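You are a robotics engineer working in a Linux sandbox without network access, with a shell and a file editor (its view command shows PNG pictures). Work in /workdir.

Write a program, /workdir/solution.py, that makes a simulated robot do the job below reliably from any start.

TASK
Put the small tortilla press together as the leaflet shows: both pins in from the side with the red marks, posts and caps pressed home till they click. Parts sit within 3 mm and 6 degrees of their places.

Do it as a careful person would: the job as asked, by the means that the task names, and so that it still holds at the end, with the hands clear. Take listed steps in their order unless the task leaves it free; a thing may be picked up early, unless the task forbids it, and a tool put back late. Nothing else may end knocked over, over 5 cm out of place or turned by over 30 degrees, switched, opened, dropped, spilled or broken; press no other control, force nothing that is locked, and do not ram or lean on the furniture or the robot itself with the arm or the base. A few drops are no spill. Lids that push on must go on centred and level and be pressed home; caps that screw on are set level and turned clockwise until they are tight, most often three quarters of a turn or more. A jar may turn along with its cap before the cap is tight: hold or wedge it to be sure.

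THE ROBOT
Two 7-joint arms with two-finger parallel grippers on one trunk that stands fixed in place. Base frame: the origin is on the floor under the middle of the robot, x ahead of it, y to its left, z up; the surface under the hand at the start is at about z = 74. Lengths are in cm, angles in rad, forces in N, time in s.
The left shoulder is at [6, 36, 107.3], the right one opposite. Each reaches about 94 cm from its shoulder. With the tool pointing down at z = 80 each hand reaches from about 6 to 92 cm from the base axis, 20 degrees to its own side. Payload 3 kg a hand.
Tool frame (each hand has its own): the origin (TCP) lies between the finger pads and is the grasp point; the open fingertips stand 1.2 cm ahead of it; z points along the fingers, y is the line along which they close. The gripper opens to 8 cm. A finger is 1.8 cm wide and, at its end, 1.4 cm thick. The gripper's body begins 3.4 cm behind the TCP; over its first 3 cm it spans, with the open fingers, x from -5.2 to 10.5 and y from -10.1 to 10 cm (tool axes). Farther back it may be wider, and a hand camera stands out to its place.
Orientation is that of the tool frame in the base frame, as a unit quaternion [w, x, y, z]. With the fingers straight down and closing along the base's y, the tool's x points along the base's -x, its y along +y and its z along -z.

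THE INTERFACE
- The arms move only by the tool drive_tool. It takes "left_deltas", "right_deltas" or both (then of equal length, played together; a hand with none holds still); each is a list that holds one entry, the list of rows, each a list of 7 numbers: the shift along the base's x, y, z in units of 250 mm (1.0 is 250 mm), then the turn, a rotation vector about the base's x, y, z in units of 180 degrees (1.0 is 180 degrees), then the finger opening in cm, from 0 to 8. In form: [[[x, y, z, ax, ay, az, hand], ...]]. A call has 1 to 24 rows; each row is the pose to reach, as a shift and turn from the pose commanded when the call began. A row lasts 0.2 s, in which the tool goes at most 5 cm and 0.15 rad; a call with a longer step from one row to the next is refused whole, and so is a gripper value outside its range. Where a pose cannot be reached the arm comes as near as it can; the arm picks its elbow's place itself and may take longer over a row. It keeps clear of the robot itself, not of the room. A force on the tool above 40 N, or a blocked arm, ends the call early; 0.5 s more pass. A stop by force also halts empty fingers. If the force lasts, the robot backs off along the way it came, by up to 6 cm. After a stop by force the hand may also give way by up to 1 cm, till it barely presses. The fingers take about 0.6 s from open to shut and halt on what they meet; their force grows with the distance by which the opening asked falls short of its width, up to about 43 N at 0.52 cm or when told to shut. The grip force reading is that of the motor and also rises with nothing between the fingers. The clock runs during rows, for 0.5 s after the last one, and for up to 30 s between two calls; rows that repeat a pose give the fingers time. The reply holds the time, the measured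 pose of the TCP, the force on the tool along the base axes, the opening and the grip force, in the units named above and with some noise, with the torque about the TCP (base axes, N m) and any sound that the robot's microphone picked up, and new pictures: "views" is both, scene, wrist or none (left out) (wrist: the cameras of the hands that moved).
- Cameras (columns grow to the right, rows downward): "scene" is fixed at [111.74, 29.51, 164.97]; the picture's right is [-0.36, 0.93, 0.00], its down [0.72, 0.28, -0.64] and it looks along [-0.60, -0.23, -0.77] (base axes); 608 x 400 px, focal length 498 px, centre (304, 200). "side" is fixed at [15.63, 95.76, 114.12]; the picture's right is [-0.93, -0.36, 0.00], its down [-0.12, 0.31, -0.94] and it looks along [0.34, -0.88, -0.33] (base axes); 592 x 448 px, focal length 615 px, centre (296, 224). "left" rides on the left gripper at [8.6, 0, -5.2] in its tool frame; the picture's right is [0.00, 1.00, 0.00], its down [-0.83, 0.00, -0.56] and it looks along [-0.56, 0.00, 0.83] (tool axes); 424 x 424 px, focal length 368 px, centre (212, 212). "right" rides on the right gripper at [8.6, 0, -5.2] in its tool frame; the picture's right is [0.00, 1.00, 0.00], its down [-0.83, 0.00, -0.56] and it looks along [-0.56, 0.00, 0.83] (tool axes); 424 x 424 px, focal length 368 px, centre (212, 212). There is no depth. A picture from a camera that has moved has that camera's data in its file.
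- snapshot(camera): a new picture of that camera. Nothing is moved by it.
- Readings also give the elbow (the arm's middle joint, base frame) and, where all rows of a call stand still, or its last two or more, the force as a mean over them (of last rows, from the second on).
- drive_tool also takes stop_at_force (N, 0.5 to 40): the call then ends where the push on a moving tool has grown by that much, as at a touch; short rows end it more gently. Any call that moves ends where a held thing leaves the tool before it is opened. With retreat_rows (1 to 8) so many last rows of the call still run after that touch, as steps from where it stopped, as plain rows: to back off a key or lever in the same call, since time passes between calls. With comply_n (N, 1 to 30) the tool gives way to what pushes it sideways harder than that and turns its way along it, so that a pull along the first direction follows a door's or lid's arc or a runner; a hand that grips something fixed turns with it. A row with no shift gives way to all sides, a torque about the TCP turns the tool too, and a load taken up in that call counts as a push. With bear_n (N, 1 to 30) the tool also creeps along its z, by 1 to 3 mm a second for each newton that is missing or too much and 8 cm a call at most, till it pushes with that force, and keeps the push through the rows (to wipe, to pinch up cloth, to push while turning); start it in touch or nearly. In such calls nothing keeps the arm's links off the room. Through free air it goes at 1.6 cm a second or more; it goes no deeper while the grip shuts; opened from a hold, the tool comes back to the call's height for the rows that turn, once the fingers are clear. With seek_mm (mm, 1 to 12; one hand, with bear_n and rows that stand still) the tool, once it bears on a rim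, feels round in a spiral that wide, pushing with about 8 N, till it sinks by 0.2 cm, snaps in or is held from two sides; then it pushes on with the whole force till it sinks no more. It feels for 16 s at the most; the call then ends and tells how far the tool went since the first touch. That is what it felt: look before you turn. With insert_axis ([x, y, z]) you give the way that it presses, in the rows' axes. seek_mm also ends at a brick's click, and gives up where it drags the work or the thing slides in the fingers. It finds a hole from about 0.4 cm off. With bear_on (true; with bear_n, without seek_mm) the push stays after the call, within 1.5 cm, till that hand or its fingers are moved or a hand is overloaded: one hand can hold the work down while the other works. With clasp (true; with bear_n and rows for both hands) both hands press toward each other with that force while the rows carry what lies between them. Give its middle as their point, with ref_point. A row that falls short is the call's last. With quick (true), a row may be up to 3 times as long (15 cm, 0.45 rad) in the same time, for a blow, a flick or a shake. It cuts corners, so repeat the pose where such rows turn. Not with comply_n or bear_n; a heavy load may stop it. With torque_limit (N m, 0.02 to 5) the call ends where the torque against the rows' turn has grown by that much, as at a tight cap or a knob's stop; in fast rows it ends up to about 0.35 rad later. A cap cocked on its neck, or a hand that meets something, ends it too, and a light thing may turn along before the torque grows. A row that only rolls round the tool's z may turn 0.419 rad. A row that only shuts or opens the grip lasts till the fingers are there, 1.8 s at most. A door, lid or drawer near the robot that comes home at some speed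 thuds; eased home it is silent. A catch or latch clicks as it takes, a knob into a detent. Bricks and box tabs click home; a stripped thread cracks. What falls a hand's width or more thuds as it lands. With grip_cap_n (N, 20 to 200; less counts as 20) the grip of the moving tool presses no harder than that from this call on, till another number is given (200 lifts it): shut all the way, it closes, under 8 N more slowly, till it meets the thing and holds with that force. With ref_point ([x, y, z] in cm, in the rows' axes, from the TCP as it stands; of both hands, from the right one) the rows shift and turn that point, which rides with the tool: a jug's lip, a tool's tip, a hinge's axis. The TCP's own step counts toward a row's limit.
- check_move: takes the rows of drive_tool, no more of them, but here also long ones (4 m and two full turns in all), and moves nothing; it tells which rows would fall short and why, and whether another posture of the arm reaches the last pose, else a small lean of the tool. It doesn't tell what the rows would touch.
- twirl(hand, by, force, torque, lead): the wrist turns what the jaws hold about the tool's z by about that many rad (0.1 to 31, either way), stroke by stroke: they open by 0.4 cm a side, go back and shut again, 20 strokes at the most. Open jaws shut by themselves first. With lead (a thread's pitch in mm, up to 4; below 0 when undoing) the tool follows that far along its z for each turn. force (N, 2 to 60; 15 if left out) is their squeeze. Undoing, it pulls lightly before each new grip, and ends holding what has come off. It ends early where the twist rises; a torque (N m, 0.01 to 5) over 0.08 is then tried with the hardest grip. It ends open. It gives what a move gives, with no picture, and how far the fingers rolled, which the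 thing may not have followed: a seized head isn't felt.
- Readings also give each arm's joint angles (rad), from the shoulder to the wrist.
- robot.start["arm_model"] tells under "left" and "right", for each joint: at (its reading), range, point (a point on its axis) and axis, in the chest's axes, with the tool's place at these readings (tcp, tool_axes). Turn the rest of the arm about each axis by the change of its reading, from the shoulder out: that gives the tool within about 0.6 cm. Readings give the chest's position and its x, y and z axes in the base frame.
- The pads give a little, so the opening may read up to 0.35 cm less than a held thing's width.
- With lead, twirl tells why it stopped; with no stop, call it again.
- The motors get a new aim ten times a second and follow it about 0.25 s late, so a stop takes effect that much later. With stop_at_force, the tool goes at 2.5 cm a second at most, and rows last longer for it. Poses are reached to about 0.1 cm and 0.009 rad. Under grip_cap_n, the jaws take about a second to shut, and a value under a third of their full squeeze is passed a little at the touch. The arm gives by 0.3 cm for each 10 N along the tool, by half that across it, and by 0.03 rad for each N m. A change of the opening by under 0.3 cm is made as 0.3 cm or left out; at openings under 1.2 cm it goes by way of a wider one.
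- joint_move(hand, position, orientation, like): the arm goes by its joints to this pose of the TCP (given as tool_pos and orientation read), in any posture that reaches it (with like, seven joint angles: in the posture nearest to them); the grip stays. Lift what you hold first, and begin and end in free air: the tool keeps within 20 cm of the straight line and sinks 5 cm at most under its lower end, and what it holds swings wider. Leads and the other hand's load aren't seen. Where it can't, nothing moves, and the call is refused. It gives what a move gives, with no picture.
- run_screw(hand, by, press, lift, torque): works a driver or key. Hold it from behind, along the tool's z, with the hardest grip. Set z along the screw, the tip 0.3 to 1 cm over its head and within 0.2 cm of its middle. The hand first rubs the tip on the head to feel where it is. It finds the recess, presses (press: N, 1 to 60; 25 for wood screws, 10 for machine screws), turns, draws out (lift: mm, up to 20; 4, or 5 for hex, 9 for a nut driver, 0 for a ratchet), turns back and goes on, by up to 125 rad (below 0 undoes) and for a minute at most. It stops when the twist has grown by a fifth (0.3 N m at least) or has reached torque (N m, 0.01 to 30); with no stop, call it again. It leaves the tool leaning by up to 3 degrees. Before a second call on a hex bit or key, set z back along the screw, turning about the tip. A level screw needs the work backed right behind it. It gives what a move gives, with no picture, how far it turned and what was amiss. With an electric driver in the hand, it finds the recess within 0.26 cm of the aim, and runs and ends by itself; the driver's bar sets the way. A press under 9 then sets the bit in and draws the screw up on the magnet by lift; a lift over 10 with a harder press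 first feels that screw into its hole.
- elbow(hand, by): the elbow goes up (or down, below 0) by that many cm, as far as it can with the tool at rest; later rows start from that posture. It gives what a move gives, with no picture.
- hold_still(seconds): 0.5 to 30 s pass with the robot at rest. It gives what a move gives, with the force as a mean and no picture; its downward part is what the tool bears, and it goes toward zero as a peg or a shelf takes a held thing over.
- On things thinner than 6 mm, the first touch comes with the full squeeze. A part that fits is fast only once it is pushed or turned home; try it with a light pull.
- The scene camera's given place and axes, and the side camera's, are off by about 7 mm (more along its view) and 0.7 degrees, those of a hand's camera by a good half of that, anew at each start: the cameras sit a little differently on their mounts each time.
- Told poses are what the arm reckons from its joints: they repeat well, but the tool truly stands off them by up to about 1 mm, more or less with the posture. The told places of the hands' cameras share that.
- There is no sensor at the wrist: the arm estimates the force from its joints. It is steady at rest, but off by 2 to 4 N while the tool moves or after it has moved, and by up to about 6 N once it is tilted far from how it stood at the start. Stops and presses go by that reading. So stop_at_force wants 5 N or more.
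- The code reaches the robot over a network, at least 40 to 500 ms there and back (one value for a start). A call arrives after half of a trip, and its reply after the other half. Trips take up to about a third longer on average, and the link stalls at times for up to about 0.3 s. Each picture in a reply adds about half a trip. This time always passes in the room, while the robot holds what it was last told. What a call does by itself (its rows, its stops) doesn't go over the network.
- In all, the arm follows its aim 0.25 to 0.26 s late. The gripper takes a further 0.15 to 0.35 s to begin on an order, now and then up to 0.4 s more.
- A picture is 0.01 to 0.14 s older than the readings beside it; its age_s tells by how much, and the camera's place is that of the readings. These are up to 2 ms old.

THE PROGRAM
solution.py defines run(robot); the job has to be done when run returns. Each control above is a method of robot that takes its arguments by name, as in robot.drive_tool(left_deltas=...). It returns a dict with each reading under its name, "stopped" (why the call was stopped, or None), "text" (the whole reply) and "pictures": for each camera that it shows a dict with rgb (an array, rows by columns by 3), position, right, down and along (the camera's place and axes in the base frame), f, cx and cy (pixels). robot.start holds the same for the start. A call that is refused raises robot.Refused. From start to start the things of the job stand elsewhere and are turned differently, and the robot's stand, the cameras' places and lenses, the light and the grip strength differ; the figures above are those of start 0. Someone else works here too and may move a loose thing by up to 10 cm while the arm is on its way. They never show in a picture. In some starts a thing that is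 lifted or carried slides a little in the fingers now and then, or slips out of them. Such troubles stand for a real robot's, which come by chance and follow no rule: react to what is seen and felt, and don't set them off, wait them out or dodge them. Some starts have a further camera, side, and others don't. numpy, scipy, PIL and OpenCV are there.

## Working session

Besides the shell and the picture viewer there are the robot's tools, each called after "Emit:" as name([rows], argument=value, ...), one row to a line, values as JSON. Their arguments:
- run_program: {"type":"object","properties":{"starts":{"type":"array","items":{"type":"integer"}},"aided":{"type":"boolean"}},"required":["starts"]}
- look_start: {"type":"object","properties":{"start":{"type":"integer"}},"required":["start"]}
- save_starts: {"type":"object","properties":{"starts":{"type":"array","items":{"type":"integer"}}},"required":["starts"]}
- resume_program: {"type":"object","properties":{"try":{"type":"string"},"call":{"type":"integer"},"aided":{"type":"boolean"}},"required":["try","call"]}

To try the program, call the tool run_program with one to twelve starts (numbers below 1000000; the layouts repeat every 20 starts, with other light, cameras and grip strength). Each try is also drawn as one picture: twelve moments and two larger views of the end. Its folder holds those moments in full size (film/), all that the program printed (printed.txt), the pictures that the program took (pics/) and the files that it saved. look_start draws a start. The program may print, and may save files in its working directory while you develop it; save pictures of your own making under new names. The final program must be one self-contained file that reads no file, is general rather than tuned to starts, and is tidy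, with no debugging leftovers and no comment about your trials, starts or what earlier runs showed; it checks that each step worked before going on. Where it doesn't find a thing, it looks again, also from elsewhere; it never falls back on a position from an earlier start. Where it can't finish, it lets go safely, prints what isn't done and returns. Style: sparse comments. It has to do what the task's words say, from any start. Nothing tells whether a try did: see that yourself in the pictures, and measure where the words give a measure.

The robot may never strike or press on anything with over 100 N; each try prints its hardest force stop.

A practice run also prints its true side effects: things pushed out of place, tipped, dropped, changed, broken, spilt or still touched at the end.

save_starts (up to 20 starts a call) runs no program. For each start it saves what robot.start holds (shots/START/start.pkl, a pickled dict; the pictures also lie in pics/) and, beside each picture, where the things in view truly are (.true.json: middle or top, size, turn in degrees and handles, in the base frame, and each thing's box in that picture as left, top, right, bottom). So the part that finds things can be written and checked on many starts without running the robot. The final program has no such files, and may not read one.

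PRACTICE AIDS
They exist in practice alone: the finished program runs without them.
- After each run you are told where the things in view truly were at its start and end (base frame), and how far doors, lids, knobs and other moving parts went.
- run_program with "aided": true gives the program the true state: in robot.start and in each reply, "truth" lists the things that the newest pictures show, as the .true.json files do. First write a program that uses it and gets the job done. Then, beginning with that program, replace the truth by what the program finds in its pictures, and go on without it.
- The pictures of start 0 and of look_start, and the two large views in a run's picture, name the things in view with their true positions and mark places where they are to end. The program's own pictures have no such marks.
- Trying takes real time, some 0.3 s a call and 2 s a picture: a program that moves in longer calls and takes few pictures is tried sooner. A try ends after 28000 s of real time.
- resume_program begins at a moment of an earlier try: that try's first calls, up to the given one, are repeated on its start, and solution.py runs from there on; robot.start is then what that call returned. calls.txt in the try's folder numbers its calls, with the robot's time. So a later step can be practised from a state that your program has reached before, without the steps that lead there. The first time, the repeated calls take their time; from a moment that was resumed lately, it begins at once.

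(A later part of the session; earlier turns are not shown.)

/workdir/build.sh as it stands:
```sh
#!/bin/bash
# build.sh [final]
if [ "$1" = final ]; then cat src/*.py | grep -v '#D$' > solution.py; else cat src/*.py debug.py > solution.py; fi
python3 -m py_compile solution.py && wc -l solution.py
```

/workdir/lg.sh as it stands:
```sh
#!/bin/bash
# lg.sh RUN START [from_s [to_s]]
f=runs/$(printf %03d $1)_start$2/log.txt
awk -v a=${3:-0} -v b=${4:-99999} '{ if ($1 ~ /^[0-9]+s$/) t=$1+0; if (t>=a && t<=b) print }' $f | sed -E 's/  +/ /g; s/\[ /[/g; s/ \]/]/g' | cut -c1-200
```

```bash
cd /workdir && cat resume.py && cat debug.py && cat lg2.sh && ./lg2.sh 34 39 640 | head -80
```

```text
"resume.py RUN START TIME [python to run on job first]: dev build that goes on from the last look before TIME"
import sys,pickle,base64,subprocess,zlib,re
run,s,t=map(int,sys.argv[1:4]);Ls=[]
with open(f'runs/{run:03d}_start{s}/looks.pkl','rb') as f:
    while True:
        try: Ls.append(pickle.load(f))
        except EOFError: break
L=[L for L in Ls if L['reply']['time']<=t+.5][-1];tm=L['reply']['time']
call=[l.split()[0] for l in open(f'runs/{run:03d}_start{s}/calls.txt') if l.split()[0].isdigit() and abs(float(l.split()[1])-tm)<.35 and 'drive' in l][-1]
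st=pickle.load(open(f'shots/{s%20}/start.pkl','rb'))
st['pictures']={k:{a:b for a,b in Ls[0 if k=='left' else 2]['reply']['pictures'][k].items() if a!='rgb'} for k in ('left','right')}
first=[x for x in Ls if x['reply']['time']>80][0]
blob=base64.b64encode(zlib.compress(pickle.dumps((st,L['state'],L['level'],L['mounts'],first['state'])))).decode()
subprocess.run('./build.sh')
open('solution.py','a').write(f'''
import base64,zlib
def run(robot):
    st,state,level,mounts,first=pickle.loads(zlib.decompress(base64.b64decode("{blob}")))
    class P:
        start=st
        def __getattr__(s,k): return getattr(robot,k)
    job=j=Job(P());DEBUG(j);j.log.append({{'text':'','stopped':None,**robot.start}});j.level=level;j.surveyed=True
    for h,m in zip(j.hands,mounts): h.mount=m
    by={{t.name:t for t in j.things+[j.board]}};by.update(left=j.left,right=j.right)
    for S in (first,state):
        for n,lost,local,c in S: by[n].lost,by[n].local,by[n].carrier=lost,local,by.get(c)
        if S is first: j.cradles=[p.body() for p in (j.lever,*j.pins,*j.caps) if p.known]
    for h in j.hands: h.asked=0.0 if j.held(h) or h.opening<.2 else min(8.0,h.opening)
    {sys.argv[4] if len(sys.argv)>4 else 'pass'}
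    job.assemble();job.clear_away();print('missing',[p.name for p in job.missing])
''')
print('try',f'{run:03d}_start{s}','call',call,'time',tm)


import pickle, time as _time, atexit
np.set_printoptions(precision=2, suppress=True, linewidth=200)
_J = []
_F = open('log.txt', 'w')
_LOOKS = []
_NAME = {BASE: ('press base', (0, -.8, 2.5)), LID: ('press lid', (0, 1.53, 1.72)), POST: ('press post', (0, 0, 4.03)), LEVER: ('press lever', (0, 11.8, 0)),
         LONG_PIN: ('long hinge pin', (5.65, 0, 0)), SHORT_PIN: ('short lever pin', (3.65, 0, 0)), CAP: ('pin cap', (0, 0, 0))}
def DEBUG(job): _J.append(job)
def _fmt(x):
    if isinstance(x, np.ndarray) and x.shape == (4, 4): return '[%s | %s]' % (' '.join('%.2f' % v for v in x[:3, 3]), ' '.join('%.1f' % v for v in np.degrees(rotvec(x))))
    if isinstance(x, tuple): return '(' + ','.join(map(_fmt, x)) + ')'
    return '%.2f' % x if isinstance(x, (float, np.floating)) else str(x)
def _true(job, thing, pose):
    if thing.shape not in _NAME: return ''
    name, mid = _NAME[thing.shape]
    for r in job.log[::-1][:40]:
        ts = [t for t in r.get('truth') or [] if t['name'] == name] if r.get('pictures') else []
        if ts:
            t = min(ts, key=lambda t: norm(place(pose, mid) - t['centre']))
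            return ' ERR %s tilt %s' % (place(pose, mid) - t['centre'], t.get('tilt'))
    return ''
def note(what, thing, pose, *values):
    job = _J[0] if _J else None
    if what == 'CHECK':
        if 'fall short' in pose:
            text = pose[pose.find('fall short'):]
            print('   check', thing.side, text[:130].split('\n')[0], file=_F)
        return
    if what == 'LOOK':
        r = job.log[-1]
        state = [(t.name, t.lost, t.local, getattr(t.carrier, 'side', getattr(t.carrier, 'name', None))) for t in job.things + [job.board]]
        with open('looks.pkl', 'ab') as f: pickle.dump(dict(side=thing.side, reply={k: v for k, v in r.items() if k != 'text'}, state=state, level=job.level, mounts=[h.mount for h in job.hands]), f)
        return
    if what == 'CALL':
        extra = [l for l in pose['text'].split('\n') if l.startswith('heard')]
        if pose['stopped'] and 'as much as was asked' not in pose['stopped']: extra.append(pose['stopped'][:200])
        if gap(thing.pose, values[0]) > 1.5 and not pose['stopped']: extra.append('short by %.1f' % gap(thing.pose, values[0]))
        if extra: print('  !', '%.0fs' % pose['time'], thing.side, thing.pose[:3, 3], extra, file=_F)
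        return
    where = '' if pose is None else '@%s %.0f' % (place(pose, thing.middle), heading(pose[:3, 0]))
    print('%.0fs' % (job.log[-1]['time'] if job else 0), what, thing.name if thing else '', where, *map(_fmt, values), _true(job, thing, pose) if job and pose is not None else '', file=_F)
    _F.flush()
_print = print
def print(*a, **k):
    _print(*a, **k)
    if 'file' not in k: _print('>>', *a, file=_F); _F.flush()
#!/bin/bash
./lg.sh "$@" | cut -c1-175 | awk '/^ check/{c++; if(c>1) next} !/^ check/{c=0} {print}'
658s study lever 2 0 0.09 0.06 0.06 
671s see base @[40.45 10.83 77.97] -88 0.63 0.64 0.05 ERR [0.05 0.03 0.07] tilt 0
671s held lever @[43.3 10.88 85.98] -89 0.76 2 [0.04 0.00 0.05 | 0.2 -0.1 0.1] ERR [0. -0.02 0.08] tilt 0
671s goal lever [0.00 -9.80 7.40 | 0.0 0.0 0.0] 
675s probe lever 0 0 0 1.30 0.30 -0.70 -0.90 
679s laid lever -0.01 -0.04 0.00 
691s study lever 2 77 0.05 0.04 0.04 
691s see base @[40.43 10.85 77.98] -89 0.74 0.75 0.02 ERR [0.03 0.05 0.08] tilt 0
691s refit lever @[43.2 10.92 82.61] -89 0.78 0.72 ERR [0. 0.12 0.01] tilt 0
691s checked lever -0.03 -0.03 -0.02 1.41 
703s study short pin 2 56 0.02 0.02 0.02 
703s find short pin @[36.08 -17.53 76.25] 87 0.31 0.14 117 ERR [0.11 0.07 0.06] tilt 90
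703s take short pin right 0.74 1.13 1.72 1.80 
724s refit short pin @[36.06 -17.53 76.23] 88 0.42 0.57 ERR [0.09 0.07 0.04] tilt 90
730s gripped short pin 1.66 1.72 
747s study short pin 2 2 0.06 0.06 0.08 
750s see base @[40.45 10.81 77.98] -88 0.71 0.71 0.00 ERR [0.05 0.01 0.08] tilt 0
750s refit lever @[43.27 10.91 82.7] -89 0.84 0.78 ERR [0.07 0.11 0.1] tilt 0
750s checked lever -0.05 0.01 0.04 1.28 
750s held short pin @[31.69 1.36 82.75] 91 0.60 54 [0.06 -0.03 -0.03 | 0.0 -0.6 0.4] ERR [0.08 0.06 0.15] tilt 90
750s goal short pin [3.92 -9.80 7.40 | 0.0 0.0 180.0] 
759s probe short pin 0 0.00 0.00 0.36 -1.10 -0.70 -0.90 
763s probe short pin 0 0.00 0.17 1.17 0.70 -0.20 -1.70 
776s pin in short pin 0.30 -0.13 -0.12 
787s home short pin True -0.84 0 
>> Trouble: the short pin is not home.
807s study short pin 2 63 0.03 0.03 0.04 
807s find short pin @[25.84 13.43 76.62] -92 0.02 0.02 123 ERR [-5.49 1.53 -5.97] tilt 90
837s study short pin 2 30 0.16 0.09 0.28 
837s find short pin @[31.33 10.56 82.15] 92 0.21 0.12 127 ERR [0. -0.14 -0.44] tilt 90
880s find short pin @[54.67 -20.1 76.32] 177 0.02 0.01 122 ERR [22.79 -31.37 -6.43] tilt 90
930s unwind right [0.04 -0.49 -0.55 2.61 -0.3 0.98 -0.3] 
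930s find short pin @[54.69 -31.34 75.42] 179 0.01 0.01 122 ERR [22.79 -42.63 -7.22] tilt 90
>> Trouble: the short pin is nowhere to be seen.
969s study short pin 2 30 0.16 0.09 0.28 
969s find short pin @[31.94 9.58 76.17] 93 0.31 0.10 127 ERR [0.6 -1.12 -6.43] tilt 90
993s study short pin 2 36 0.13 0.06 0.13 
993s find short pin @[33.1 8.92 76.4] 91 0.43 0.02 23 ERR [1.79 -1.78 -6.2] tilt 90
>> Trouble: there is no way to take the short pin.
1016s study short pin 2 52 0.12 0.04 0.10 
1016s find short pin @[34.37 9.89 75.92] 91 0.08 0.03 123 ERR [3.06 -0.81 -6.67] tilt 90
1035s study short pin 2 33 0.15 0.08 0.26 
1035s find short pin @[31.5 9.22 82.58] 88 0.30 0.20 127 ERR [0.23 -1.48 -0.02] tilt 90
1072s find short pin @[51.66 -31.2 76.53] -2 0.02 0.01 122 ERR [20.96 -42.52 -6.07] tilt 90
1118s find short pin @[54.69 -31.32 75.43] 179 0.02 0.01 122 ERR [22.79 -42.6 -7.22] tilt 90
>> Trouble: the short pin is nowhere to be seen.
1153s study short pin 2 25 0.15 0.10 0.23 
1153s find short pin @[33.7 10.17 76.18] 90 0.47 0.14 27 ERR [2.4 -0.53 -6.42] tilt 90
1165s study short pin 2 49 0.12 0.07 0.12 
1165s find short pin @[33.8 10.27 76.17] 88 0.06 0.01 123 ERR [2.52 -0.43 -6.42] tilt 90
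1183s study short pin 2 30 0.20 0.10 0.28 
1183s find short pin @[33.74 9.86 76.18] 89 0.51 0.10 27 ERR [2.45 -0.84 -6.42] tilt 90
1194s study short pin 2 50 0.15 0.05 0.14 
1194s find short pin @[33.85 10.39 76.18] 88 0.04 0.01 123 ERR [2.57 -0.31 -6.42] tilt 90
1215s study short pin 2 27 0.19 0.08 0.25 
1215s find short pin @[31.4 10.75 82.7] 89 0.27 0.06 127 ERR [0.1 0.05 0.13] tilt 90
1252s find short pin @[54.61 -20.09 76.47] 176 0.02 0.01 122 ERR [22.73 -31.36 -6.27] tilt 90
1296s find short pin @[54.88 -19.98 75.97] 179 0.01 0.01 122 ERR [22.98 -31.27 -6.66] tilt 90
>> Trouble: the short pin is nowhere to be seen.
1331s study short pin 2 27 0.19 0.08 0.25 
1331s find short pin @[31.39 10.77 82.62] 90 0.29 0.08 127 ERR [0.09 0.07 0.05] tilt 90
1366s find short pin @[54.63 -20.07 76.44] 177 0.02 0.01 122 ERR [22.75 -31.35 -6.3] tilt 90
1410s find short pin @[54.52 -31.12 76.25] -179 0.02 0.02 122 ERR [22.64 -42.43 -6.5] tilt 90
>> Trouble: the short pin is nowhere to be seen.
1444s study short pin 2 27 0.19 0.08 0.25 
1444s find short pin @[31.24 10.74 82.64] 91 0.18 0.07 127 ERR [-0.07 0.04 0.06] tilt 90
1482s find short pin @[54.55 -20.11 76.6] 176 0.02 0.01 122 ERR [22.67 -31.37 -6.14] tilt 90
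1527s find short pin @[54.51 -31.13 76.26] -179 0.02 0.01 122 ERR [22.63 -42.44 -6.49] tilt 90
>> Trouble: the short pin is nowhere to be seen.
1564s study short pin 2 27 0.19 0.08 0.25 
1564s find short pin @[31.34 10.75 82.74] 89 0.26 0.08 127 ERR [0.05 0.05 0.16] tilt 90
1598s find short pin @[51.62 -31.16 76.63] -2 0.02 0.02 122 ERR [20.92 -42.48 -5.96] tilt 90
1643s find short pin @[54.62 -31.27 75.63] 179 0.02 0.01 122 ERR [22.72 -42.56 -7.01] tilt 90
>> Trouble: the short pin is nowhere to be seen.
1681s study short pin 2 27 0.19 0.08 0.25 
1681s find short pin @[31.27 10.78 82.5] 92 0.26 0.08 127 ERR [-0.05 0.08 -0.07] tilt 90
1717s find short pin @[59.57 32.47 80.54] -87 0.02 0.02 122 ERR [28.3 20.57 -2.1] tilt 90
1761s find short pin @[54.54 -31.13 76.25] -179 0.02 0.02 122 ERR [22.66 -42.45 -6.5] tilt 90
>> Trouble: the short pin is nowhere to be seen.
>> Not done: short pin, short pin's cap.
```

```bash
cd /workdir && cat src/a_shapes.py
```

```text
"""Puts the tortilla press together with two arms and their hand cameras. Lengths are in cm."""
import collections
import contextlib
import itertools

import cv2
import numpy as np
from scipy.spatial.transform import Rotation

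inv = np.linalg.inv
norm = np.linalg.norm


# ---------------------------------------------------------------- frames

def shift(x=0.0, y=0.0, z=0.0):
    T = np.eye(4)
    T[:3, 3] = x, y, z
    return T


def twist(v):
    T = shift(*v[:3])
    T[:3, :3] = Rotation.from_rotvec(v[3:]).as_matrix()
    return T


def turn(axis, degrees):
    return twist(np.eye(6)[3 + 'xyz'.index(axis)] * np.radians(degrees))


def place(T, points):
    return np.asarray(points, float) @ T[:3, :3].T + T[:3, 3]


def moved(T, position):
    T = T.copy()
    T[:3, 3] = position
    return T


def rotvec(T):
    return Rotation.from_matrix(T[:3, :3]).as_rotvec()


def angle(A, B):
    return np.degrees(norm(rotvec(inv(A) @ B)))


def raised(T, height):
    return moved(T, [T[0, 3], T[1, 3], max(T[2, 3], height)])


def gap(A, B):
    return norm(A[:3, 3] - B[:3, 3])


def cheapest(options):
    return sorted(options, key=lambda option: option[0])


def best(options):
    return max(options, key=lambda option: option[0])


def heading(v):
    return np.degrees(np.arctan2(v[1], v[0]))


def wrap(degrees):
    return (degrees + 180) % 360 - 180


# ---------------------------------------------------------------- shapes
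# An edge sample is a row: the point, the edge's direction, and a step out of the solid.

def line(a, b, out=(0, 0, 0.02), step=0.3):
    a, b = np.array(a, float), np.array(b, float)
    n = max(2, round(norm(b - a) / step) - 1)
    points = a + (b - a) * np.arange(1, n + 1)[:, None] / (n + 1)
    return np.hstack([points, np.tile((b - a) / norm(b - a), (n, 1)), np.tile(out, (n, 1))])


def ring(centre, axis, radius, side=1, count=20):
    n, u, v = np.roll(np.eye(3), -axis, axis=0)
    a = np.arange(count)[:, None] * 2 * np.pi / count
    points = np.array(centre) + radius * (np.cos(a) * u + np.sin(a) * v)
    return np.hstack([points, np.cos(a) * v - np.sin(a) * u, np.tile(0.02 * side * n, (count, 1))])


def oblong(x0, x1, y0, y1, z, step=0.3):
    corners = [(x0, y0, z), (x1, y0, z), (x1, y1, z), (x0, y1, z)]
    return np.vstack([line(corners[k - 1], corners[k], step=step) for k in range(4)])


def box_edges(box, bevel, step):
    edges = []
    for along, i, j in ((0, 1, 2), (1, 2, 0), (2, 0, 1)):
        for si, sj in itertools.product((0, 1), repeat=2):
            out, a = np.zeros(3), np.zeros(3)
            out[[i, j]] = 2 * si - 1, 2 * sj - 1
            a[[i, j]] = box[si][i], box[sj][j]
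            a -= bevel * out
            b = a.copy()
            a[along], b[along] = box[0][along], box[1][along]
            edges.append(line(a, b, out * (bevel + 0.01), step))
    return np.vstack(edges)


def ray_hits(points, eye, boxes):
    """Which of the points a box hides from the eye."""
    rays = eye - points
    rays[np.abs(rays) < 1e-9] = 1e-9
    hit = np.zeros(len(points), bool)
    for low, high in boxes:
        a, b = (low - points) / rays, (high - points) / rays
        enter, leave = np.minimum(a, b).max(1), np.maximum(a, b).min(1)
        hit |= (leave > np.maximum(enter, 0)) & (enter < 1)
    return hit


def solid(boxes, pose):
    """Boxes as rows of a centre and three half edges."""
    boxes = np.asarray(boxes, float)
    halves = (boxes[:, 1] - boxes[:, 0])[:, :, None] / 2 * pose[:3, :3].T
    return np.concatenate([place(pose, boxes.mean(1))[:, None], halves], 1)


def clearance(A, B):
    """How far two solids stand apart at least; below 0 where they overlap."""
    a, b = np.repeat(A, len(B), 0), np.tile(B, (len(A), 1, 1))
    edges = np.concatenate([a[:, 1:], b[:, 1:]], 1)
    axes = np.concatenate([edges, np.cross(a[:, 1:, None], b[:, None, 1:]).reshape(-1, 9, 3)], 1)
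    size = norm(axes, axis=2)
    apart = abs(axes @ (a[:, 0] - b[:, 0])[..., None])[..., 0] - abs(axes @ edges.transpose(0, 2, 1)).sum(2)
    return np.where(size > 1e-6, apart / (size + 1e-12), -99).max(1).min()


def lowest(A):
    return (A[:, 0, 2] - abs(A[:, 1:, 2]).sum(1)).min()


class Shape:
    """Boxes (low, high), rods (axis, from, to, radius, bevels), drawn lines, boxes without edges,
    and groups of spots with their colour, on the thing and on the ground beside it."""

    def __init__(self, boxes=(), rods=(), marks=(), bulk=(), spots=(), beside=(), bevel=0.03, step=0.3):
        self.rods, self.spots, self.beside, self.step = rods, spots, beside, step
        self.fixed = np.vstack([np.zeros((0, 9)), *marks, *(box_edges(b, bevel, step) for b in boxes)])
        boxes = [np.array(b, float) for b in (*boxes, *bulk)]
        self.cores = boxes + [self.rod_box(rod, 0.68, 0.1) for rod in rods]
        self.bounds = boxes + [self.rod_box(rod, 1.0, 0.0) for rod in rods]

    @staticmethod
    def rod_box(rod, scale, inset):
        axis, start, end, radius, _ = rod
        box = np.array([[-radius * scale] * 3, [radius * scale] * 3])
        box[:, axis] = start + inset, end - inset
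        return box

    def edges(self, eye):
        """The edge samples that an eye at this point of the shape's frame sees."""
        found = [self.fixed]
        for axis, start, end, radius, bevels in self.rods:
            n, count = np.eye(3)[axis], max(8, int(7 * radius / self.step))
            across = eye - n * eye[axis]
            u = across / (norm(across) + 1e-9)
            c = min(1.0, radius / (norm(across) + 1e-9))
            for side, at, bevel in zip((-1, 1), (start, end), bevels):
                r = c * u + side * np.sqrt(1 - c * c) * np.cross(n, u)
                found.append(line(n * (start + bevels[0]) + radius * r, n * (end - bevels[1]) + radius * r, 0.02 * r, self.step))
                rim = ring(n * (at - side * bevel), axis, radius, side, count)
                facing, ahead = (rim[:, :3] - n * rim[0, axis]) @ u > c * radius, side * (eye[axis] - at) > 0
                found.append(rim[facing | (ahead and not bevel)])
                if bevel and ahead:
                    found.append(ring(n * at, axis, radius - bevel, side, count))
        found = np.vstack(found)
        return found[~ray_hits(found[:, :3] + found[:, 6:], eye, self.cores)]


class Assembly:
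    """Shapes that are joined, each at its pose; screens are further ones that only hide them."""
    beside = ()

    def __init__(self, members, screens=()):
        self.members, self.screens = members, screens
        spots = [(name, place(T, points), T) for shape, T in members for name, points in shape.spots]
        spots = [(name, points[self.shows(points, [0, 0, 1000], T)]) for name, points, T in spots]
        self.spots = [(name, np.vstack([p for n, p in spots if n == name])) for name in ('light', 'dark')]

    def shows(self, points, eye, own):
        hidden = np.zeros(len(points), bool)
        for shape, T in (*self.members, *self.screens):
            if T is not own:
                hidden |= ray_hits(place(inv(T), points), place(inv(T), eye), shape.cores)
        return ~hidden

    def edges(self, eye):
        found = []
        for shape, T in self.members:
            samples = (shape.edges(place(inv(T), eye)).reshape(-1, 3, 3) @ T[:3, :3].T).reshape(-1, 9)
            samples[:, :3] += T[:3, 3]
            found.append(samples[self.shows(samples[:, :3] + samples[:, 6:], eye, T)])
        return np.vstack(found)


def grid(xs, ys, z):
    return np.array([(x, y, z) for x in xs for y in ys], float)


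def holes(faces, y, z):
    return [ring((x, y, z), 0, 0.39, side) for x, side in faces]


def pin_shape(tip):
    along = np.linspace(-0.5, tip - 0.5, 10)
    shaft = [('shiny', grid(xs, [0], 0.1)) for xs in np.split(np.linspace(1.5, tip - 0.4, 15), 3)]
    return Shape(rods=[(0, -0.82, 0.8, 0.89, (0.14, 0.1)), (0, 0.8, tip, 0.34, (0, 0.19))],
                 spots=[('grey', grid(along, [0], 0)), *shaft, ('dull', grid(np.linspace(1, 3, 5) + tip, [0], 0.1))],
                 beside=[('grey', grid(along, [y], -0.5)) for y in (-1.7, 1.7)], step=0.15)


HINGE = (9.0, 3.8)
SOCKET_X, SOCKET_Y, SOCKET_TOP, SOCKET_FLOOR = 2.12, -9.8, 2.7, 1.1
POST_HEIGHT, POST_HOLE = 8.05, 6.3
PIVOT = (SOCKET_Y, SOCKET_FLOOR + POST_HOLE)
BOARD_HALF, BOARD_HEIGHT, LEAFLET_TILT = np.array([16.5, 42]), 1.2, 29

# Every part's x axis runs along its pin. The base has its red marks at +x and its ears at +y.
BASE = Shape(
    boxes=[((-8, -7.5, 0), (8, 7.5, 2.7)), ((-4, -12, 0), (4, -7.5, 2.7)),
           ((-5, 7.45, 0), (-3, 10.4, 5)), ((3, 7.45, 0), (5, 10.4, 5))],
    marks=[ring((0, -0.2, 2.78), 2, 6.6, count=130), *holes([(-5, -1), (-3, 1), (3, -1), (5, 1)], *HINGE),
           *(oblong(x - 0.9, x + 0.9, SOCKET_Y - 1.5, SOCKET_Y + 1.5, SOCKET_TOP, 0.2) for x in (-SOCKET_X, SOCKET_X))],
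    spots=[('light', grid([-4, 0, 4], [-4, 0, 4], 2.8)),
           ('dark', np.vstack([grid([-6.8, 6.8], [-6.4, 6.2], 2.7), grid([0], [-11, -9], 2.7), grid([-4], [8, 9.5], 5)]))])
POST = Shape(
    boxes=[((-0.85, -1.46, 0), (0.85, 1.46, POST_HEIGHT))], marks=holes([(-0.85, -1), (0.85, 1)], 0, POST_HOLE),
    spots=[('dark', np.vstack([grid([-0.4, 0.4], [-0.9, 0.9], z) for z in (1, 4, 7.6)]))], bevel=0.01, step=0.2)
LID = Shape(
    boxes=[((-8, -7.1, 0), (8, 7.1, 1.95)), ((-2.9, 7.1, 0), (2.9, 10.17, 1.95)), ((-1.5, -3.43, 1.95), (1.5, 4.57, 3.48))],
    marks=[*holes([(-2.9, -1), (2.9, 1)], 9.1, 1.0), oblong(-1.51, 1.51, -3.44, 4.58, 1.95)],
    spots=[('light', np.vstack([grid([-6.5, -4, 4, 6.5], [-5.5, 0, 5.5], 2), grid([-2, 0, 2], [8, 9.5], 2)])),
           ('dark', grid([-0.8, 0.8], [-2.5, 0.5, 3.5], 3.5))])
LEVER = Shape(
    boxes=[((-1.1, -1.2, -1.1), (1.1, 17.8, 1.1))], rods=[(1, 17.8, 24.75, 1.03, (0, 0.3))],
    marks=holes([(-1.1, -1), (1.1, 1)], 0, 0), spots=[('light', grid([-0.4, 0.4], np.linspace(-0.5, 24, 12), 0.95))],
    beside=[('grey', grid([x], np.linspace(-0.5, 24, 10), 0)) for x in (-2.7, 2.7)])
LONG_PIN, SHORT_PIN = pin_shape(12.1), pin_shape(8.1)
CAP = Shape(rods=[(0, -0.84, 0.73, 0.9, (0.15, 0))], marks=[ring((0.73, 0, 0), 0, 0.31)], step=0.12,
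            spots=[('black', grid([-0.5, 0, 0.5], [-0.5, 0, 0.5], 0))],
            beside=[('bare', ring((0, 0, -0.5), 2, 2.4, count=12)[:, :3])])
BOARD = Shape(
    marks=[*(line((x, -42, 0), (x, 42, 0), step=2) for x in (-16.5, 16.5)),
           *(line((-16.5, y, 0), (16.5, y, 0), step=0.8) for y in (-42, 42))],
    spots=[('grey', grid(np.linspace(-15, 15, 8), [y], 0)) for y in (-40.5, 40.5)],
    beside=[('wood', grid(np.linspace(-15, 15, 8), [y], 0)) for y in (-43.5, 43.5)])
LEAFLET = Shape(
    marks=[line((0, -21, 0), (0, 21, 0), (-0.1, 0, 0), 0.6), *(line((0, y, 0), (0, y, 20), (-0.1, 0, 0), 0.6) for y in (-21, 21))],
    bulk=[((0, -21, 0), (6, 21, 31))], spots=[('grey', grid([0], np.linspace(-20, 20, 15), 0.8))],
    beside=[('wood', grid([-0.8], np.linspace(-20, 20, 15), -0.4)), ('wood', grid([0], [-25, -23, 23, 25], 0.8))])


def finger_shape(opening):
    """The crisp edges of the two pads, as a hand's own camera sees them."""
    marks = []
    for side in (-1, 1):
        y = side * (opening / 2 + np.array([0.2, 0.3, 0.8, 0.944, 1.4]))
        marks += [line((0.88, y[3], -0.59), (0.88, y[3], 0.98), step=0.08),
                  line((0.88, y[0], 0.98), (0.88, y[4], 0.98), step=0.08),
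                  line((0.68, y[2], -0.59), (-0.79, y[2], -0.59), step=0.12),
                  line((-0.79, y[1], -0.59), (-0.79, y[2], -0.59), step=0.1)]
    return Shape(marks=marks)


def finger_boxes(opening):
    half = opening / 2
    boxes = [((-0.9, half, -0.6), (0.9, half + 1.33, 1.2)), ((-1.0, half + 0.8, -1.5), (1.0, half + 2.1, -0.6)),
             ((-1.1, half + 1.2, -3.4), (1.1, half + 2.7, -1.5))]
    mirrored = [((low[0], -high[1], low[2]), (high[0], -low[1], high[2])) for low, high in boxes]
    return [np.array(b) for b in boxes + mirrored]


HAND_BOXES = [np.array(b, float) for b in (
    ((-2.4, -10.2, -10), (2.4, 10.2, -3.4)), ((-5.3, -1.8, -8.8), (-2.4, 1.8, -4.6)),
    ((6.4, -1.8, -8.2), (10.6, 1.8, -3.8)), ((2.4, -0.8, -10), (6.4, 0.8, -6)),
    ((-6, -8, -17), (6, 8, -10)), ((-5.5, -5.5, -30), (5.5, 5.5, -17)))]
PADDED_HAND = [box + [[-0.5], [0.5]] for box in HAND_BOXES]


def hand_body(pose, opening):
    return solid(PADDED_HAND + finger_boxes(opening), pose)
```

```bash
cd /workdir && cat src/b_vision.py src/c_motion.py
```

```text
# ---------------------------------------------------------------- pictures

CAMERA = shift(8.65, 0, -5.09) @ turn('y', -34.23) @ turn('z', 90)
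# How many pixels far a fit looks for edges, step by step.
FINE, NARROW, WIDE = (3, 2, 2), (6, 4, 3, 2, 2), (12, 9, 6, 4, 3, 2, 2)
OPPONENT = np.array([[0.33, 0.34, 0.33], [1, -1, 0], [0.4, 0.4, -0.8]], np.float32)


def ramp(value, zero, one):
    return np.clip((value - zero) / (one - zero), 0, 1)


def pick_pixels(image, uv, how=cv2.INTER_LINEAR):
    uv = uv.astype(np.float32)
    return cv2.remap(image, uv[..., 0], uv[..., 1], how, borderMode=cv2.BORDER_REPLICATE)


class Eye:
    """A hand's camera at some pose of that hand, with the things that may stand in its way."""

    def __init__(self, hand, tool, things):
        self.hand, self.tool, self.things, self.opening = hand, tool, things, hand.opening
        self.hands = [(hand, finger_boxes(hand.opening), tool),
                      (hand.other, HAND_BOXES + finger_boxes(hand.other.opening), hand.other.pose)]

    @property
    def camera(self):
        return self.tool @ self.hand.mount

    def project(self, points):
        local = place(inv(self.camera), points)
        return local[..., :2] / np.maximum(local[..., 2:], 1e-3) * self.hand.focal + self.hand.centre

    def sees(self, points, subject=None, margin=4):
        uv = self.project(points)
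        seen = ((uv > margin) & (uv < 2 * self.hand.centre - margin)).all(1)
        things = [(t, t.shape.cores, t.pose) for t in self.things if t.known and not t.rides_on(subject)]
        for owner, boxes, pose in self.hands + things:
            if owner is not subject and seen.any():
                back = inv(pose)
                seen[seen] = ~ray_hits(place(back, points[seen]), place(back, self.camera[:3, 3]), boxes)
        return seen

    def outline(self, shape, pose, subject):
        """For each edge sample in view: its point, its pixel, the edge's direction in the picture,
        and how many pixels the edge goes sideways as the point moves."""
        camera = self.camera
        samples = shape.edges(place(inv(pose), camera[:3, 3]))
        samples = samples[self.sees(place(pose, samples[:, :3] + samples[:, 6:]), subject)]
        points = place(pose, samples[:, :3])
        uv = self.project(points)
        tangent = self.project(points + 0.01 * samples[:, 3:6] @ pose[:3, :3].T) - uv
        keep = norm(tangent, axis=1) > 0.02
        points, uv, tangent = points[keep], uv[keep], tangent[keep] / norm(tangent[keep], axis=1, keepdims=True)
        normal = tangent[:, ::-1] * [-1, 1]
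        slope = np.c_[normal * self.hand.focal, -((uv - self.hand.centre) * normal).sum(1)]
        return points, uv, tangent, slope / place(inv(camera), points)[:, 2:] @ camera[:3, :3].T

    def information(self, thing, point):
        points, _, _, slopes = self.outline(thing.figure, thing.pose, thing)
        J = twist_slopes(points, slopes, shift(*point))
        return J.T @ J


class View(Eye):
    """A hand camera's picture."""

    def __init__(self, hand, reply, things):
        picture = reply['pictures'][hand.side]
        axes = np.array([picture[k] for k in ('right', 'down', 'along')], float).T
        tool = shift(*reply[hand.side + '_tool_pos'])
        tool[:3, :3] = Rotation.from_matrix(axes @ CAMERA[:3, :3].T).as_matrix()
        super().__init__(hand, tool, things)
        self.rgb = picture['rgb'].astype(np.float32)
        self.image = cv2.GaussianBlur(self.rgb, (0, 0), 0.6) @ OPPONENT.T
        self.slopes = np.gradient(self.image, axis=(1, 0))
        self.colours = self.colour_classes()

    def colour_classes(self):
        log = np.log(cv2.GaussianBlur(self.rgb, (0, 0), 1.0) + 8)
        r, g, b = log[:300].reshape(-1, 3).T
        neutral = (abs(r - b + 0.08) < 0.2) & (abs(2 * g - r - b) < 0.2) & (g > 4.1) & (g < 5.4)
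        white = np.median(np.c_[r, g, b][neutral], 0) if neutral.sum() > 3000 else np.array([4.89, 4.92, 4.97])
        r, g, b = np.moveaxis(log - white.astype(np.float32), 2, 0)
        hue, grey = (r - g) / np.maximum(r - b, 0.1), ramp(abs(r - b), 0.25, 0.12)
        black = grey * ramp(g, -0.1, -0.45)
        ridge = cv2.morphologyEx(g, cv2.MORPH_TOPHAT, cv2.getStructuringElement(cv2.MORPH_ELLIPSE, (21, 21)))
        shine = 0.75 * cv2.dilate(grey * ramp(ridge, 0.06, 0.16), np.ones((3, 3)))
        return {'grey': grey, 'wood': 1 - grey, 'black': black, 'bare': grey - black,
                'shiny': 0.25 + shine, 'dull': 1 - shine,
                'dark': ramp(r - g, 0.17, 0.28) * ramp(hue, 0.43, 0.5),
                'light': ramp(r - b, 0.15, 0.28) * ramp(r - g, 0.36, 0.27) * ramp(g, -0.35, -0.1)}

    def colour(self, name, points):
        return pick_pixels(self.colours[name], self.project(points)[None])[0]

    def measure(self, shape, pose, reach, subject=None):
        """For each edge sample in view: its point, how far the picture's edge lies from it (pixels),
        how strong that edge is, and how that distance changes as the point moves."""
        points, uv, tangent, slopes = self.outline(shape, pose, subject)
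        if not len(points):
            return points, np.zeros(0), np.zeros(0), slopes
        normal = tangent[:, ::-1] * [-1, 1]
        offsets = np.arange(-reach - 0.5, reach + 0.6, 0.5)
        path = uv[:, None] + normal[:, None] * offsets[:, None]
        gx, gy = (sum(pick_pixels(s, path + k * tangent[:, None], cv2.INTER_CUBIC) for k in (-1, 0, 1)) / 3
                  for s in self.slopes)
        across, along = (norm(gx * d[:, :1, None] + gy * d[:, 1:, None], axis=2) for d in (normal, tangent))
        peak = (across[:, 1:-1] >= across[:, :-2]) & (across[:, 1:-1] > across[:, 2:])
        strength = np.maximum(across - along, 0)[:, 1:-1] * peak
        edge = (np.sqrt(strength) * np.exp(-0.5 * (offsets[1:-1] / reach) ** 2)).argmax(1)
        rows = np.arange(len(points))
        a, b, c = (across[rows, edge + k] for k in range(3))
        miss = offsets[edge + 1] + np.clip(0.25 * (a - c) / np.minimum(a - 2 * b + c, -1e-6), -0.25, 0.25)
        return points, miss, ramp(strength[rows, edge], 1.0, 8.0), slopes

    def contrast(self, pose, centre, subject):
        """How a hole in a face across the x axis stands out from its rim; None where it isn't seen."""
        inner, outer = (place(pose, ring(centre, 0, radius, count=8)[:, :3]) for radius in (0.15, 0.6))
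        sight = place(inv(pose), self.camera[:3, 3]) - centre
        if sight[0] * np.sign(centre[0]) < 0.35 * norm(sight) or not self.sees(inner, subject).all():
            return None
        inner, outer = (np.median(pick_pixels(self.image[..., 0], self.project(p)[None])) for p in (inner, outer))
        return abs(float(np.log((outer + 4) / (inner + 4))))


def twist_slopes(points, slopes, frame):
    return np.hstack([slopes @ frame[:3, :3], np.cross(points - frame[:3, 3], slopes) @ frame[:3, :3]])


def robust_step(J, miss, weight, reach, spread, so_far):
    stiffness = 1 / np.maximum(spread, 1e-6) ** 2
    step = np.zeros(J.shape[1])
    for scale in (1.0, 0.6, 0.4, 0.3, 0.25, 0.25):
        w = weight / (1 + ((J @ step - miss) / (scale * reach)) ** 2) ** 1.5 * min(1, 2 / reach)
        step = np.linalg.solve(J.T @ (J * w[:, None]) + np.diag(stiffness), J.T @ (w * miss) - stiffness * so_far)
    return step


def spread(x, y, z, rx, ry, rz):
    return np.r_[x, y, z, np.radians([rx, ry, rz])]


def agreement(miss, weight):
    return weight * np.exp(-0.5 * (miss / 0.8) ** 2)


def support(miss, weight):
    return float(np.mean(agreement(miss, weight))) if len(miss) >= 12 else 0.0


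def evenness(shape, pose, views, subject):
    """How well the weakest quarter of the outline is seen, against the whole of it."""
    weakest, whole = 0.0, 1e-6
    for view in views:
        points, miss, weight, _ = view.measure(shape, pose, 2, subject)
        if len(points) >= 24:
            uv = view.project(points)
            x, y = np.linalg.svd(uv - uv.mean(0), full_matrices=False)[0].T
            sectors = np.array_split(np.argsort(np.arctan2(y, x)), 8)
            shares = sorted(np.mean(agreement(miss[k], weight[k])) for k in sectors)
            weakest, whole = weakest + len(points) * np.mean(shares[:2]), whole + len(points) * np.mean(shares)
    return weakest / whole


def fit(shape, pose, views, freedom, reaches, subject=None, carriers=None, pivot=None):
    """Moves the pose till the shape's edges lie on those of the views; returns it and how well they do.
    With carriers, the pose counts from these frames, one a view. Freedom is in the axes of the pivot."""
    carriers = carriers or [np.eye(4)] * len(views)
    pivot = shift(*pose[:3, 3]) if pivot is None else pivot
    first, total = pose, np.zeros(6)
    for k, reach in enumerate((*reaches, 2)):
        found = [v.measure(shape, c @ pose, reach, subject) for v, c in zip(views, carriers)]
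        miss, weight = (np.concatenate([f[i] for f in found]) for i in (1, 2))
        if len(miss) < 12 or k == len(reaches):
            return pose, support(miss, weight)
        here = pivot @ shift(*total[:3])
        J = np.vstack([twist_slopes(f[0], f[3], c @ here) for f, c in zip(found, carriers)])
        total += robust_step(J, miss, weight, reach, freedom, total)
        pose = pivot @ twist(total) @ inv(pivot) @ first


def calibrate(hand, views, part):
    """Finds how the camera sits on the hand, from the fingers and the base. Returns the base's pose and the fit."""
    freedom = np.r_[spread(0.5, 0.5, 0.5, 0.5, 0.5, 0.5), spread(3, 3, 0.3, 0.05, 0.05, 10), [0.03] * 3 * len(views)]
    total, first, base, hand.mount = np.zeros(len(freedom)), part.pose, part.pose, CAMERA
    for reach, finger_reach in ((14, 0), (10, 0), (7, 0), (5, 14), (4, 8), (3, 5), (2, 3), (2, 2)):
        rows, misses, weights = [], [], []
        for k, view in enumerate(views):
            own = slice(12 + 3 * k, 15 + 3 * k)
            targets = [(BASE, shift(*total[own]) @ base, reach, part)]
            if finger_reach:
                targets.append((finger_shape(view.opening), view.tool, finger_reach, hand))
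            for shape, pose, width, subject in targets:
                points, miss, weight, slopes = view.measure(shape, pose, width, subject)
                J = np.zeros((len(miss), len(total)))
                J[:, :6] = -twist_slopes(points, slopes, view.camera)
                if shape is BASE:
                    J[:, 6:12], J[:, own] = twist_slopes(points, slopes, shift(*base[:3, 3])), slopes
                rows.append(J)
                misses.append(miss)
                weights.append(weight)
        miss, weight = np.concatenate(misses), np.concatenate(weights)
        total += robust_step(np.vstack(rows), miss, weight, max(reach, finger_reach / 2), freedom, total)
        hand.mount = CAMERA @ twist(total[:6])
        base = shift(*first[:3, 3]) @ twist(total[6:12]) @ moved(first, 0)
    return base, support(miss, weight)


def colour_match(groups, pose, views, subject, least, counts=lambda points: True):
    """How well the groups of spots show their colours, from 1 down to the least for each that doesn't."""
    match = 1.0
    for name, spots in groups:
        points = place(pose, spots)
        values = np.concatenate([v.colour(name, points)[v.sees(points, subject) & counts(points)] for v in views])
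        match *= least + (1 - least) * min(1.0, values.mean() / 0.8) if len(values) > 2 else 1
    return match


class Plan:
    """The views laid flat on level planes over a part of the table, for searching it."""
    BINS = 12

    def __init__(self, views, low, high, subject, cell):
        self.views, self.subject, self.cell, self.planes = views, subject, cell, {}
        self.xs, self.ys = (np.arange(low[k], high[k], cell) for k in range(2))
        self.points = np.dstack(np.meshgrid(self.xs, self.ys, 0, indexing='ij'))

    def plane(self, height):
        if height not in self.planes:
            points = self.points + [0, 0, height]
            count, layers = np.zeros(points.shape[:2], np.float32), {}
            for view in self.views:
                coarse = points[::3, ::3]
                seen = view.sees(coarse.reshape(-1, 3), self.subject, 8).reshape(coarse.shape[:2])
                seen = np.kron(seen, np.ones((3, 3), np.float32))[:len(self.xs), :len(self.ys)]
                uv = view.project(points)
                blur = max(0.3, 0.4 * self.cell * view.hand.focal / max(view.camera[2, 3] - height, 5))
                gx, gy = np.gradient(pick_pixels(cv2.GaussianBlur(view.image, (0, 0), blur), uv), axis=(0, 1))
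                c, s = (gy * gy - gx * gx).sum(2), -2 * (gx * gy).sum(2)
                size = np.hypot(c, s) + 1e-6
                gain = ramp(np.sqrt(size), 2, 10) / size
                new = {k: gain * np.maximum(c * np.cos(a) + s * np.sin(a), 0) ** 2 / size
                       for k, a in enumerate(np.arange(self.BINS, dtype=np.float32) * 2 * np.pi / self.BINS)}
                new.update({name: pick_pixels(image, uv) for name, image in view.colours.items()})
                for key, layer in new.items():
                    layers[key] = layers.get(key, 0) + seen * layer
                count += seen
            self.planes[height] = {key: cv2.GaussianBlur(layer / np.maximum(count, 1), (0, 0), 0.7)
                                   for key, layer in layers.items()}
        return self.planes[height]

    def search(self, shape, rest, ground, area, yaws, count=8):
        """The likeliest poses of a shape that rests like this in the area, turned about the vertical."""
        rest = shift(z=ground) @ rest
        samples = shape.edges(place(inv(rest), [0, 0, 1000]))
        points, directions = place(rest, samples[:, :3]), samples[:, 3:6] @ rest[:3, :3].T
        level = abs(directions[:, 2]) < 0.5
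        chosen = np.flatnonzero(level & (points[:, 2] >= min(points[level, 2].max() - 0.01, ground + 0.5)))
        chosen = chosen[np.linspace(0, len(chosen) - 1, min(len(chosen), 70)).astype(int)]
        probes = [(points[k], heading(directions[k]), 1 / len(chosen)) for k in chosen]
        for share, groups in ((0.5, shape.spots), (0.3, shape.beside)):
            probes += [(point, name, share / len(spots) / len(groups)) for name, spots in groups for point in place(rest, spots)]
        middle = np.mean([p[0] for p in probes], 0) * [1, 1, 0]
        radius = max(norm((p[0] - middle)[:2]) for p in probes)
        nx, ny, peaks = len(self.xs), len(self.ys), []
        for yaw in np.arange(*yaws, min(10.0, np.degrees(2.5 * self.cell / radius))):
            spin, score = turn('z', yaw) @ shift(*-middle), np.zeros((nx, ny), np.float32)
            for point, kind, share in probes:
                key = kind if isinstance(kind, str) else round((kind + yaw) * self.BINS / 180) % self.BINS
                i, j = np.round(place(spin, point)[:2] / self.cell).astype(int)
                layer = self.plane(0.5 * round(point[2] / 0.5))[key][max(i, 0):nx + i, max(j, 0):ny + j]
                score[max(-i, 0):nx - i, max(-j, 0):ny - j] += np.float32(share) * layer
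            score *= area
            for _ in range(5):
                i, j = np.unravel_index(score.argmax(), score.shape)
                at = shift(self.xs[i], self.ys[j], 0)
                peaks.append((score[i, j], yaw, at, at @ spin @ rest))
                score[max(0, i - 8):i + 9, max(0, j - 8):j + 9] = 0
        kept = []
        for peak in sorted(peaks, key=lambda p: -p[0]):
            if len(kept) < count and all(gap(peak[2], k[2]) > 1.5 or abs(wrap(peak[1] - k[1])) > 60 for k in kept):
                kept.append(peak)
        return [peak[3] for peak in kept]


# ---------------------------------------------------------------- arms

DOWN = turn('y', 180)
UP = np.array([0.0, 0.0, 1.0])
ARM = [(0, 0, 0), (0, 0, -20.7)]


class Trouble(Exception):
    """A step didn't go as it should."""


def lean_and_yaw(T):
    """Splits a tool's attitude into its lean from straight down and its turn about the vertical."""
    axis = np.array([T[1, 2], -T[0, 2], 0])
    lean = axis / (norm(axis) + 1e-12) * np.arctan2(norm(axis), -T[2, 2])
    return lean, heading(-Rotation.from_rotvec(-lean).apply(T[:3, 0]))


def tilt(T):
    return np.degrees(np.arccos(np.clip(-T[2, 2], -1, 1)))


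def aimed(point, yaw, lean, distance):
    """The tool pose whose camera looks at the point from this far."""
    T = turn('z', yaw) @ turn('y', -lean) @ DOWN
    camera = T @ CAMERA
    return moved(T, point - camera[:3, 2] * distance - camera[:3, 3])


class Hand:
    def __init__(self, robot, side, log):
        self.robot, self.side, self.log = robot, side, log
        self.sign = 1 if side == 'left' else -1
        self.shoulder = np.array(robot.start['chest position']) + robot.start['arm_model'][side]['point'][0]
        picture = robot.start['pictures'][side]
        self.focal, self.centre = picture['f'], np.array([picture['cx'], picture['cy']]) - 0.5
        self.mount, self.asked, self.other, self.lookouts = CAMERA, min(self.opening, 8.0), None, []
        self.rest = shift(40, 56 * self.sign, 103) @ DOWN

    def read(self, name):
        return np.array(self.log[-1][f'{self.side}_{name}'], float)

    @property
    def pose(self):
        T = shift(*self.read('tool_pos'))
        T[:3, :3] = Rotation.from_quat(np.roll(self.read('orientation'), -1)).as_matrix()
        return T

    @property
    def opening(self):
        return float(self.read('grip_width'))

    @property
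    def empty(self):
        return self.opening < 0.25

    @property
    def wound(self):
        """Whether the shoulder's first and third joints have turned far against each other."""
        joints = self.read('joint angles')
        return abs(joints[0] - joints[2]) > 1.6

    def unwind(self):
        self.log.append(self.robot.joint_move(
            hand=self.side, position=self.read('tool_pos').tolist(), orientation=self.read('orientation').tolist(),
            like=self.robot.start[self.side + '_joint angles']))
        note('unwind', None, None, self.side, self.read('joint angles'))  #D

    def wrist(self, T):
        return place(T, ARM[1]) - self.shoulder

    def yaw_in_range(self, T, joint7=-45.0):
        """The yaw, counted in the full turn that lies nearest to this angle of the last joint."""
        middle = heading(self.wrist(T)) + self.sign * joint7
        return middle + wrap(lean_and_yaw(T)[1] - middle)

    def strain(self, T):
        """0 for an easy pose, 1 at about the arm's limits."""
        roll = abs(self.yaw_in_range(T) - heading(self.wrist(T)) + 45 * self.sign)
        reach = norm(self.wrist(T))
        return max(0, (roll - 110) / 52, (reach - 68) / 11, (38 - reach) / 9, (tilt(T) - 25) / 40)

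    def path(self, goals, step, swing=0.135):
        """Poses from here through the goals, turning the way that the wrist can."""
        T = self.pose
        yaw = self.yaw_in_range(T, np.degrees(self.read('joint angles')[6]))
        state, poses = np.r_[T[:3, 3], lean_and_yaw(T)[0], np.radians(yaw)], []
        for goal in goals:
            change = np.r_[goal[:3, 3], lean_and_yaw(goal)[0], np.radians(self.yaw_in_range(goal))] - state
            n = int(np.ceil(max(norm(change[:3]) / step, (norm(change[3:6]) + abs(change[6])) / swing) - 1e-6))
            for k in range(1, n + 1):
                s = state + change * k / n
                poses.append(twist(s[:6]) @ turn('z', np.degrees(s[6])) @ DOWN)
            state = state + change
        return poses or [T]

    def rows(self, poses, start):
        rows, last = [], np.zeros(3)
        for T in poses:
            by = rotvec(T @ inv(start)) / np.pi
            last = min((by, by - 2 * by / (norm(by) + 1e-12)), key=lambda v: norm(v - last))
            rows.append([*(T[:3, 3] - start[:3, 3]) / 25, *last, self.asked])
        return {self.side + '_deltas': [np.round(rows, 6).tolist()]}

    def drive(self, poses, **options):
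        """Plays the poses as rows; tells whether they ran to their end."""
        start = self.pose
        for k in range(0, len(poses), 22):
            now = poses[k:k + 22]
            self.log.append(self.robot.drive_tool(**self.rows(now, start), **options))
            note('CALL', self, self.log[-1], now[-1])  #D
            if self.log[-1]['stopped'] or gap(self.pose, now[-1]) > 1.5:
                return False
            start = now[-1]
        return True

    def check(self, goals):
        """Whether the arm can follow the whole way, and whether it may get to its end."""
        poses = self.path(goals, 15, 0.6)
        poses = poses if len(poses) <= 24 else self.path(goals, 100, 1.2)[:24]
        try:
            text = self.robot.check_move(**self.rows(poses, self.pose))['text']
            note('CHECK', self, text)  #D
            return 'fall short' not in text, 'no clear posture' not in text
        except self.robot.Refused:
            return False, True

    def move(self, *goals, step=4.0, **options):
        """Drives through the goals; tells whether the hand got there."""
        ended = self.drive(self.path(goals, step), **options)
        return ended and gap(self.pose, goals[-1]) < 0.6 and angle(self.pose, goals[-1]) < 3

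    def line(self, by, step):
        n, start = int(norm(by) / step) + 1, self.pose
        return [shift(*np.multiply(by, k / n)) @ start for k in range(1, n + 1)]

    def slide(self, by, step=1.0):
        return self.drive(self.line(by, step))

    def feel(self, by, step=0.15, force=6, nudges=1):
        """A straight move that ends at a touch, or at so many of them; tells whether it did."""
        way = by / (norm(by) + 1e-9)
        end = self.pose[:3, 3] @ way + norm(by)
        lines = (self.line((end - self.pose[:3, 3] @ way) * way, step) for _ in range(nudges))
        return not any(self.drive(poses, stop_at_force=force) for poses in lines)

    def grip(self, opening):
        self.asked = float(opening)
        self.drive([self.pose] * 3)
```

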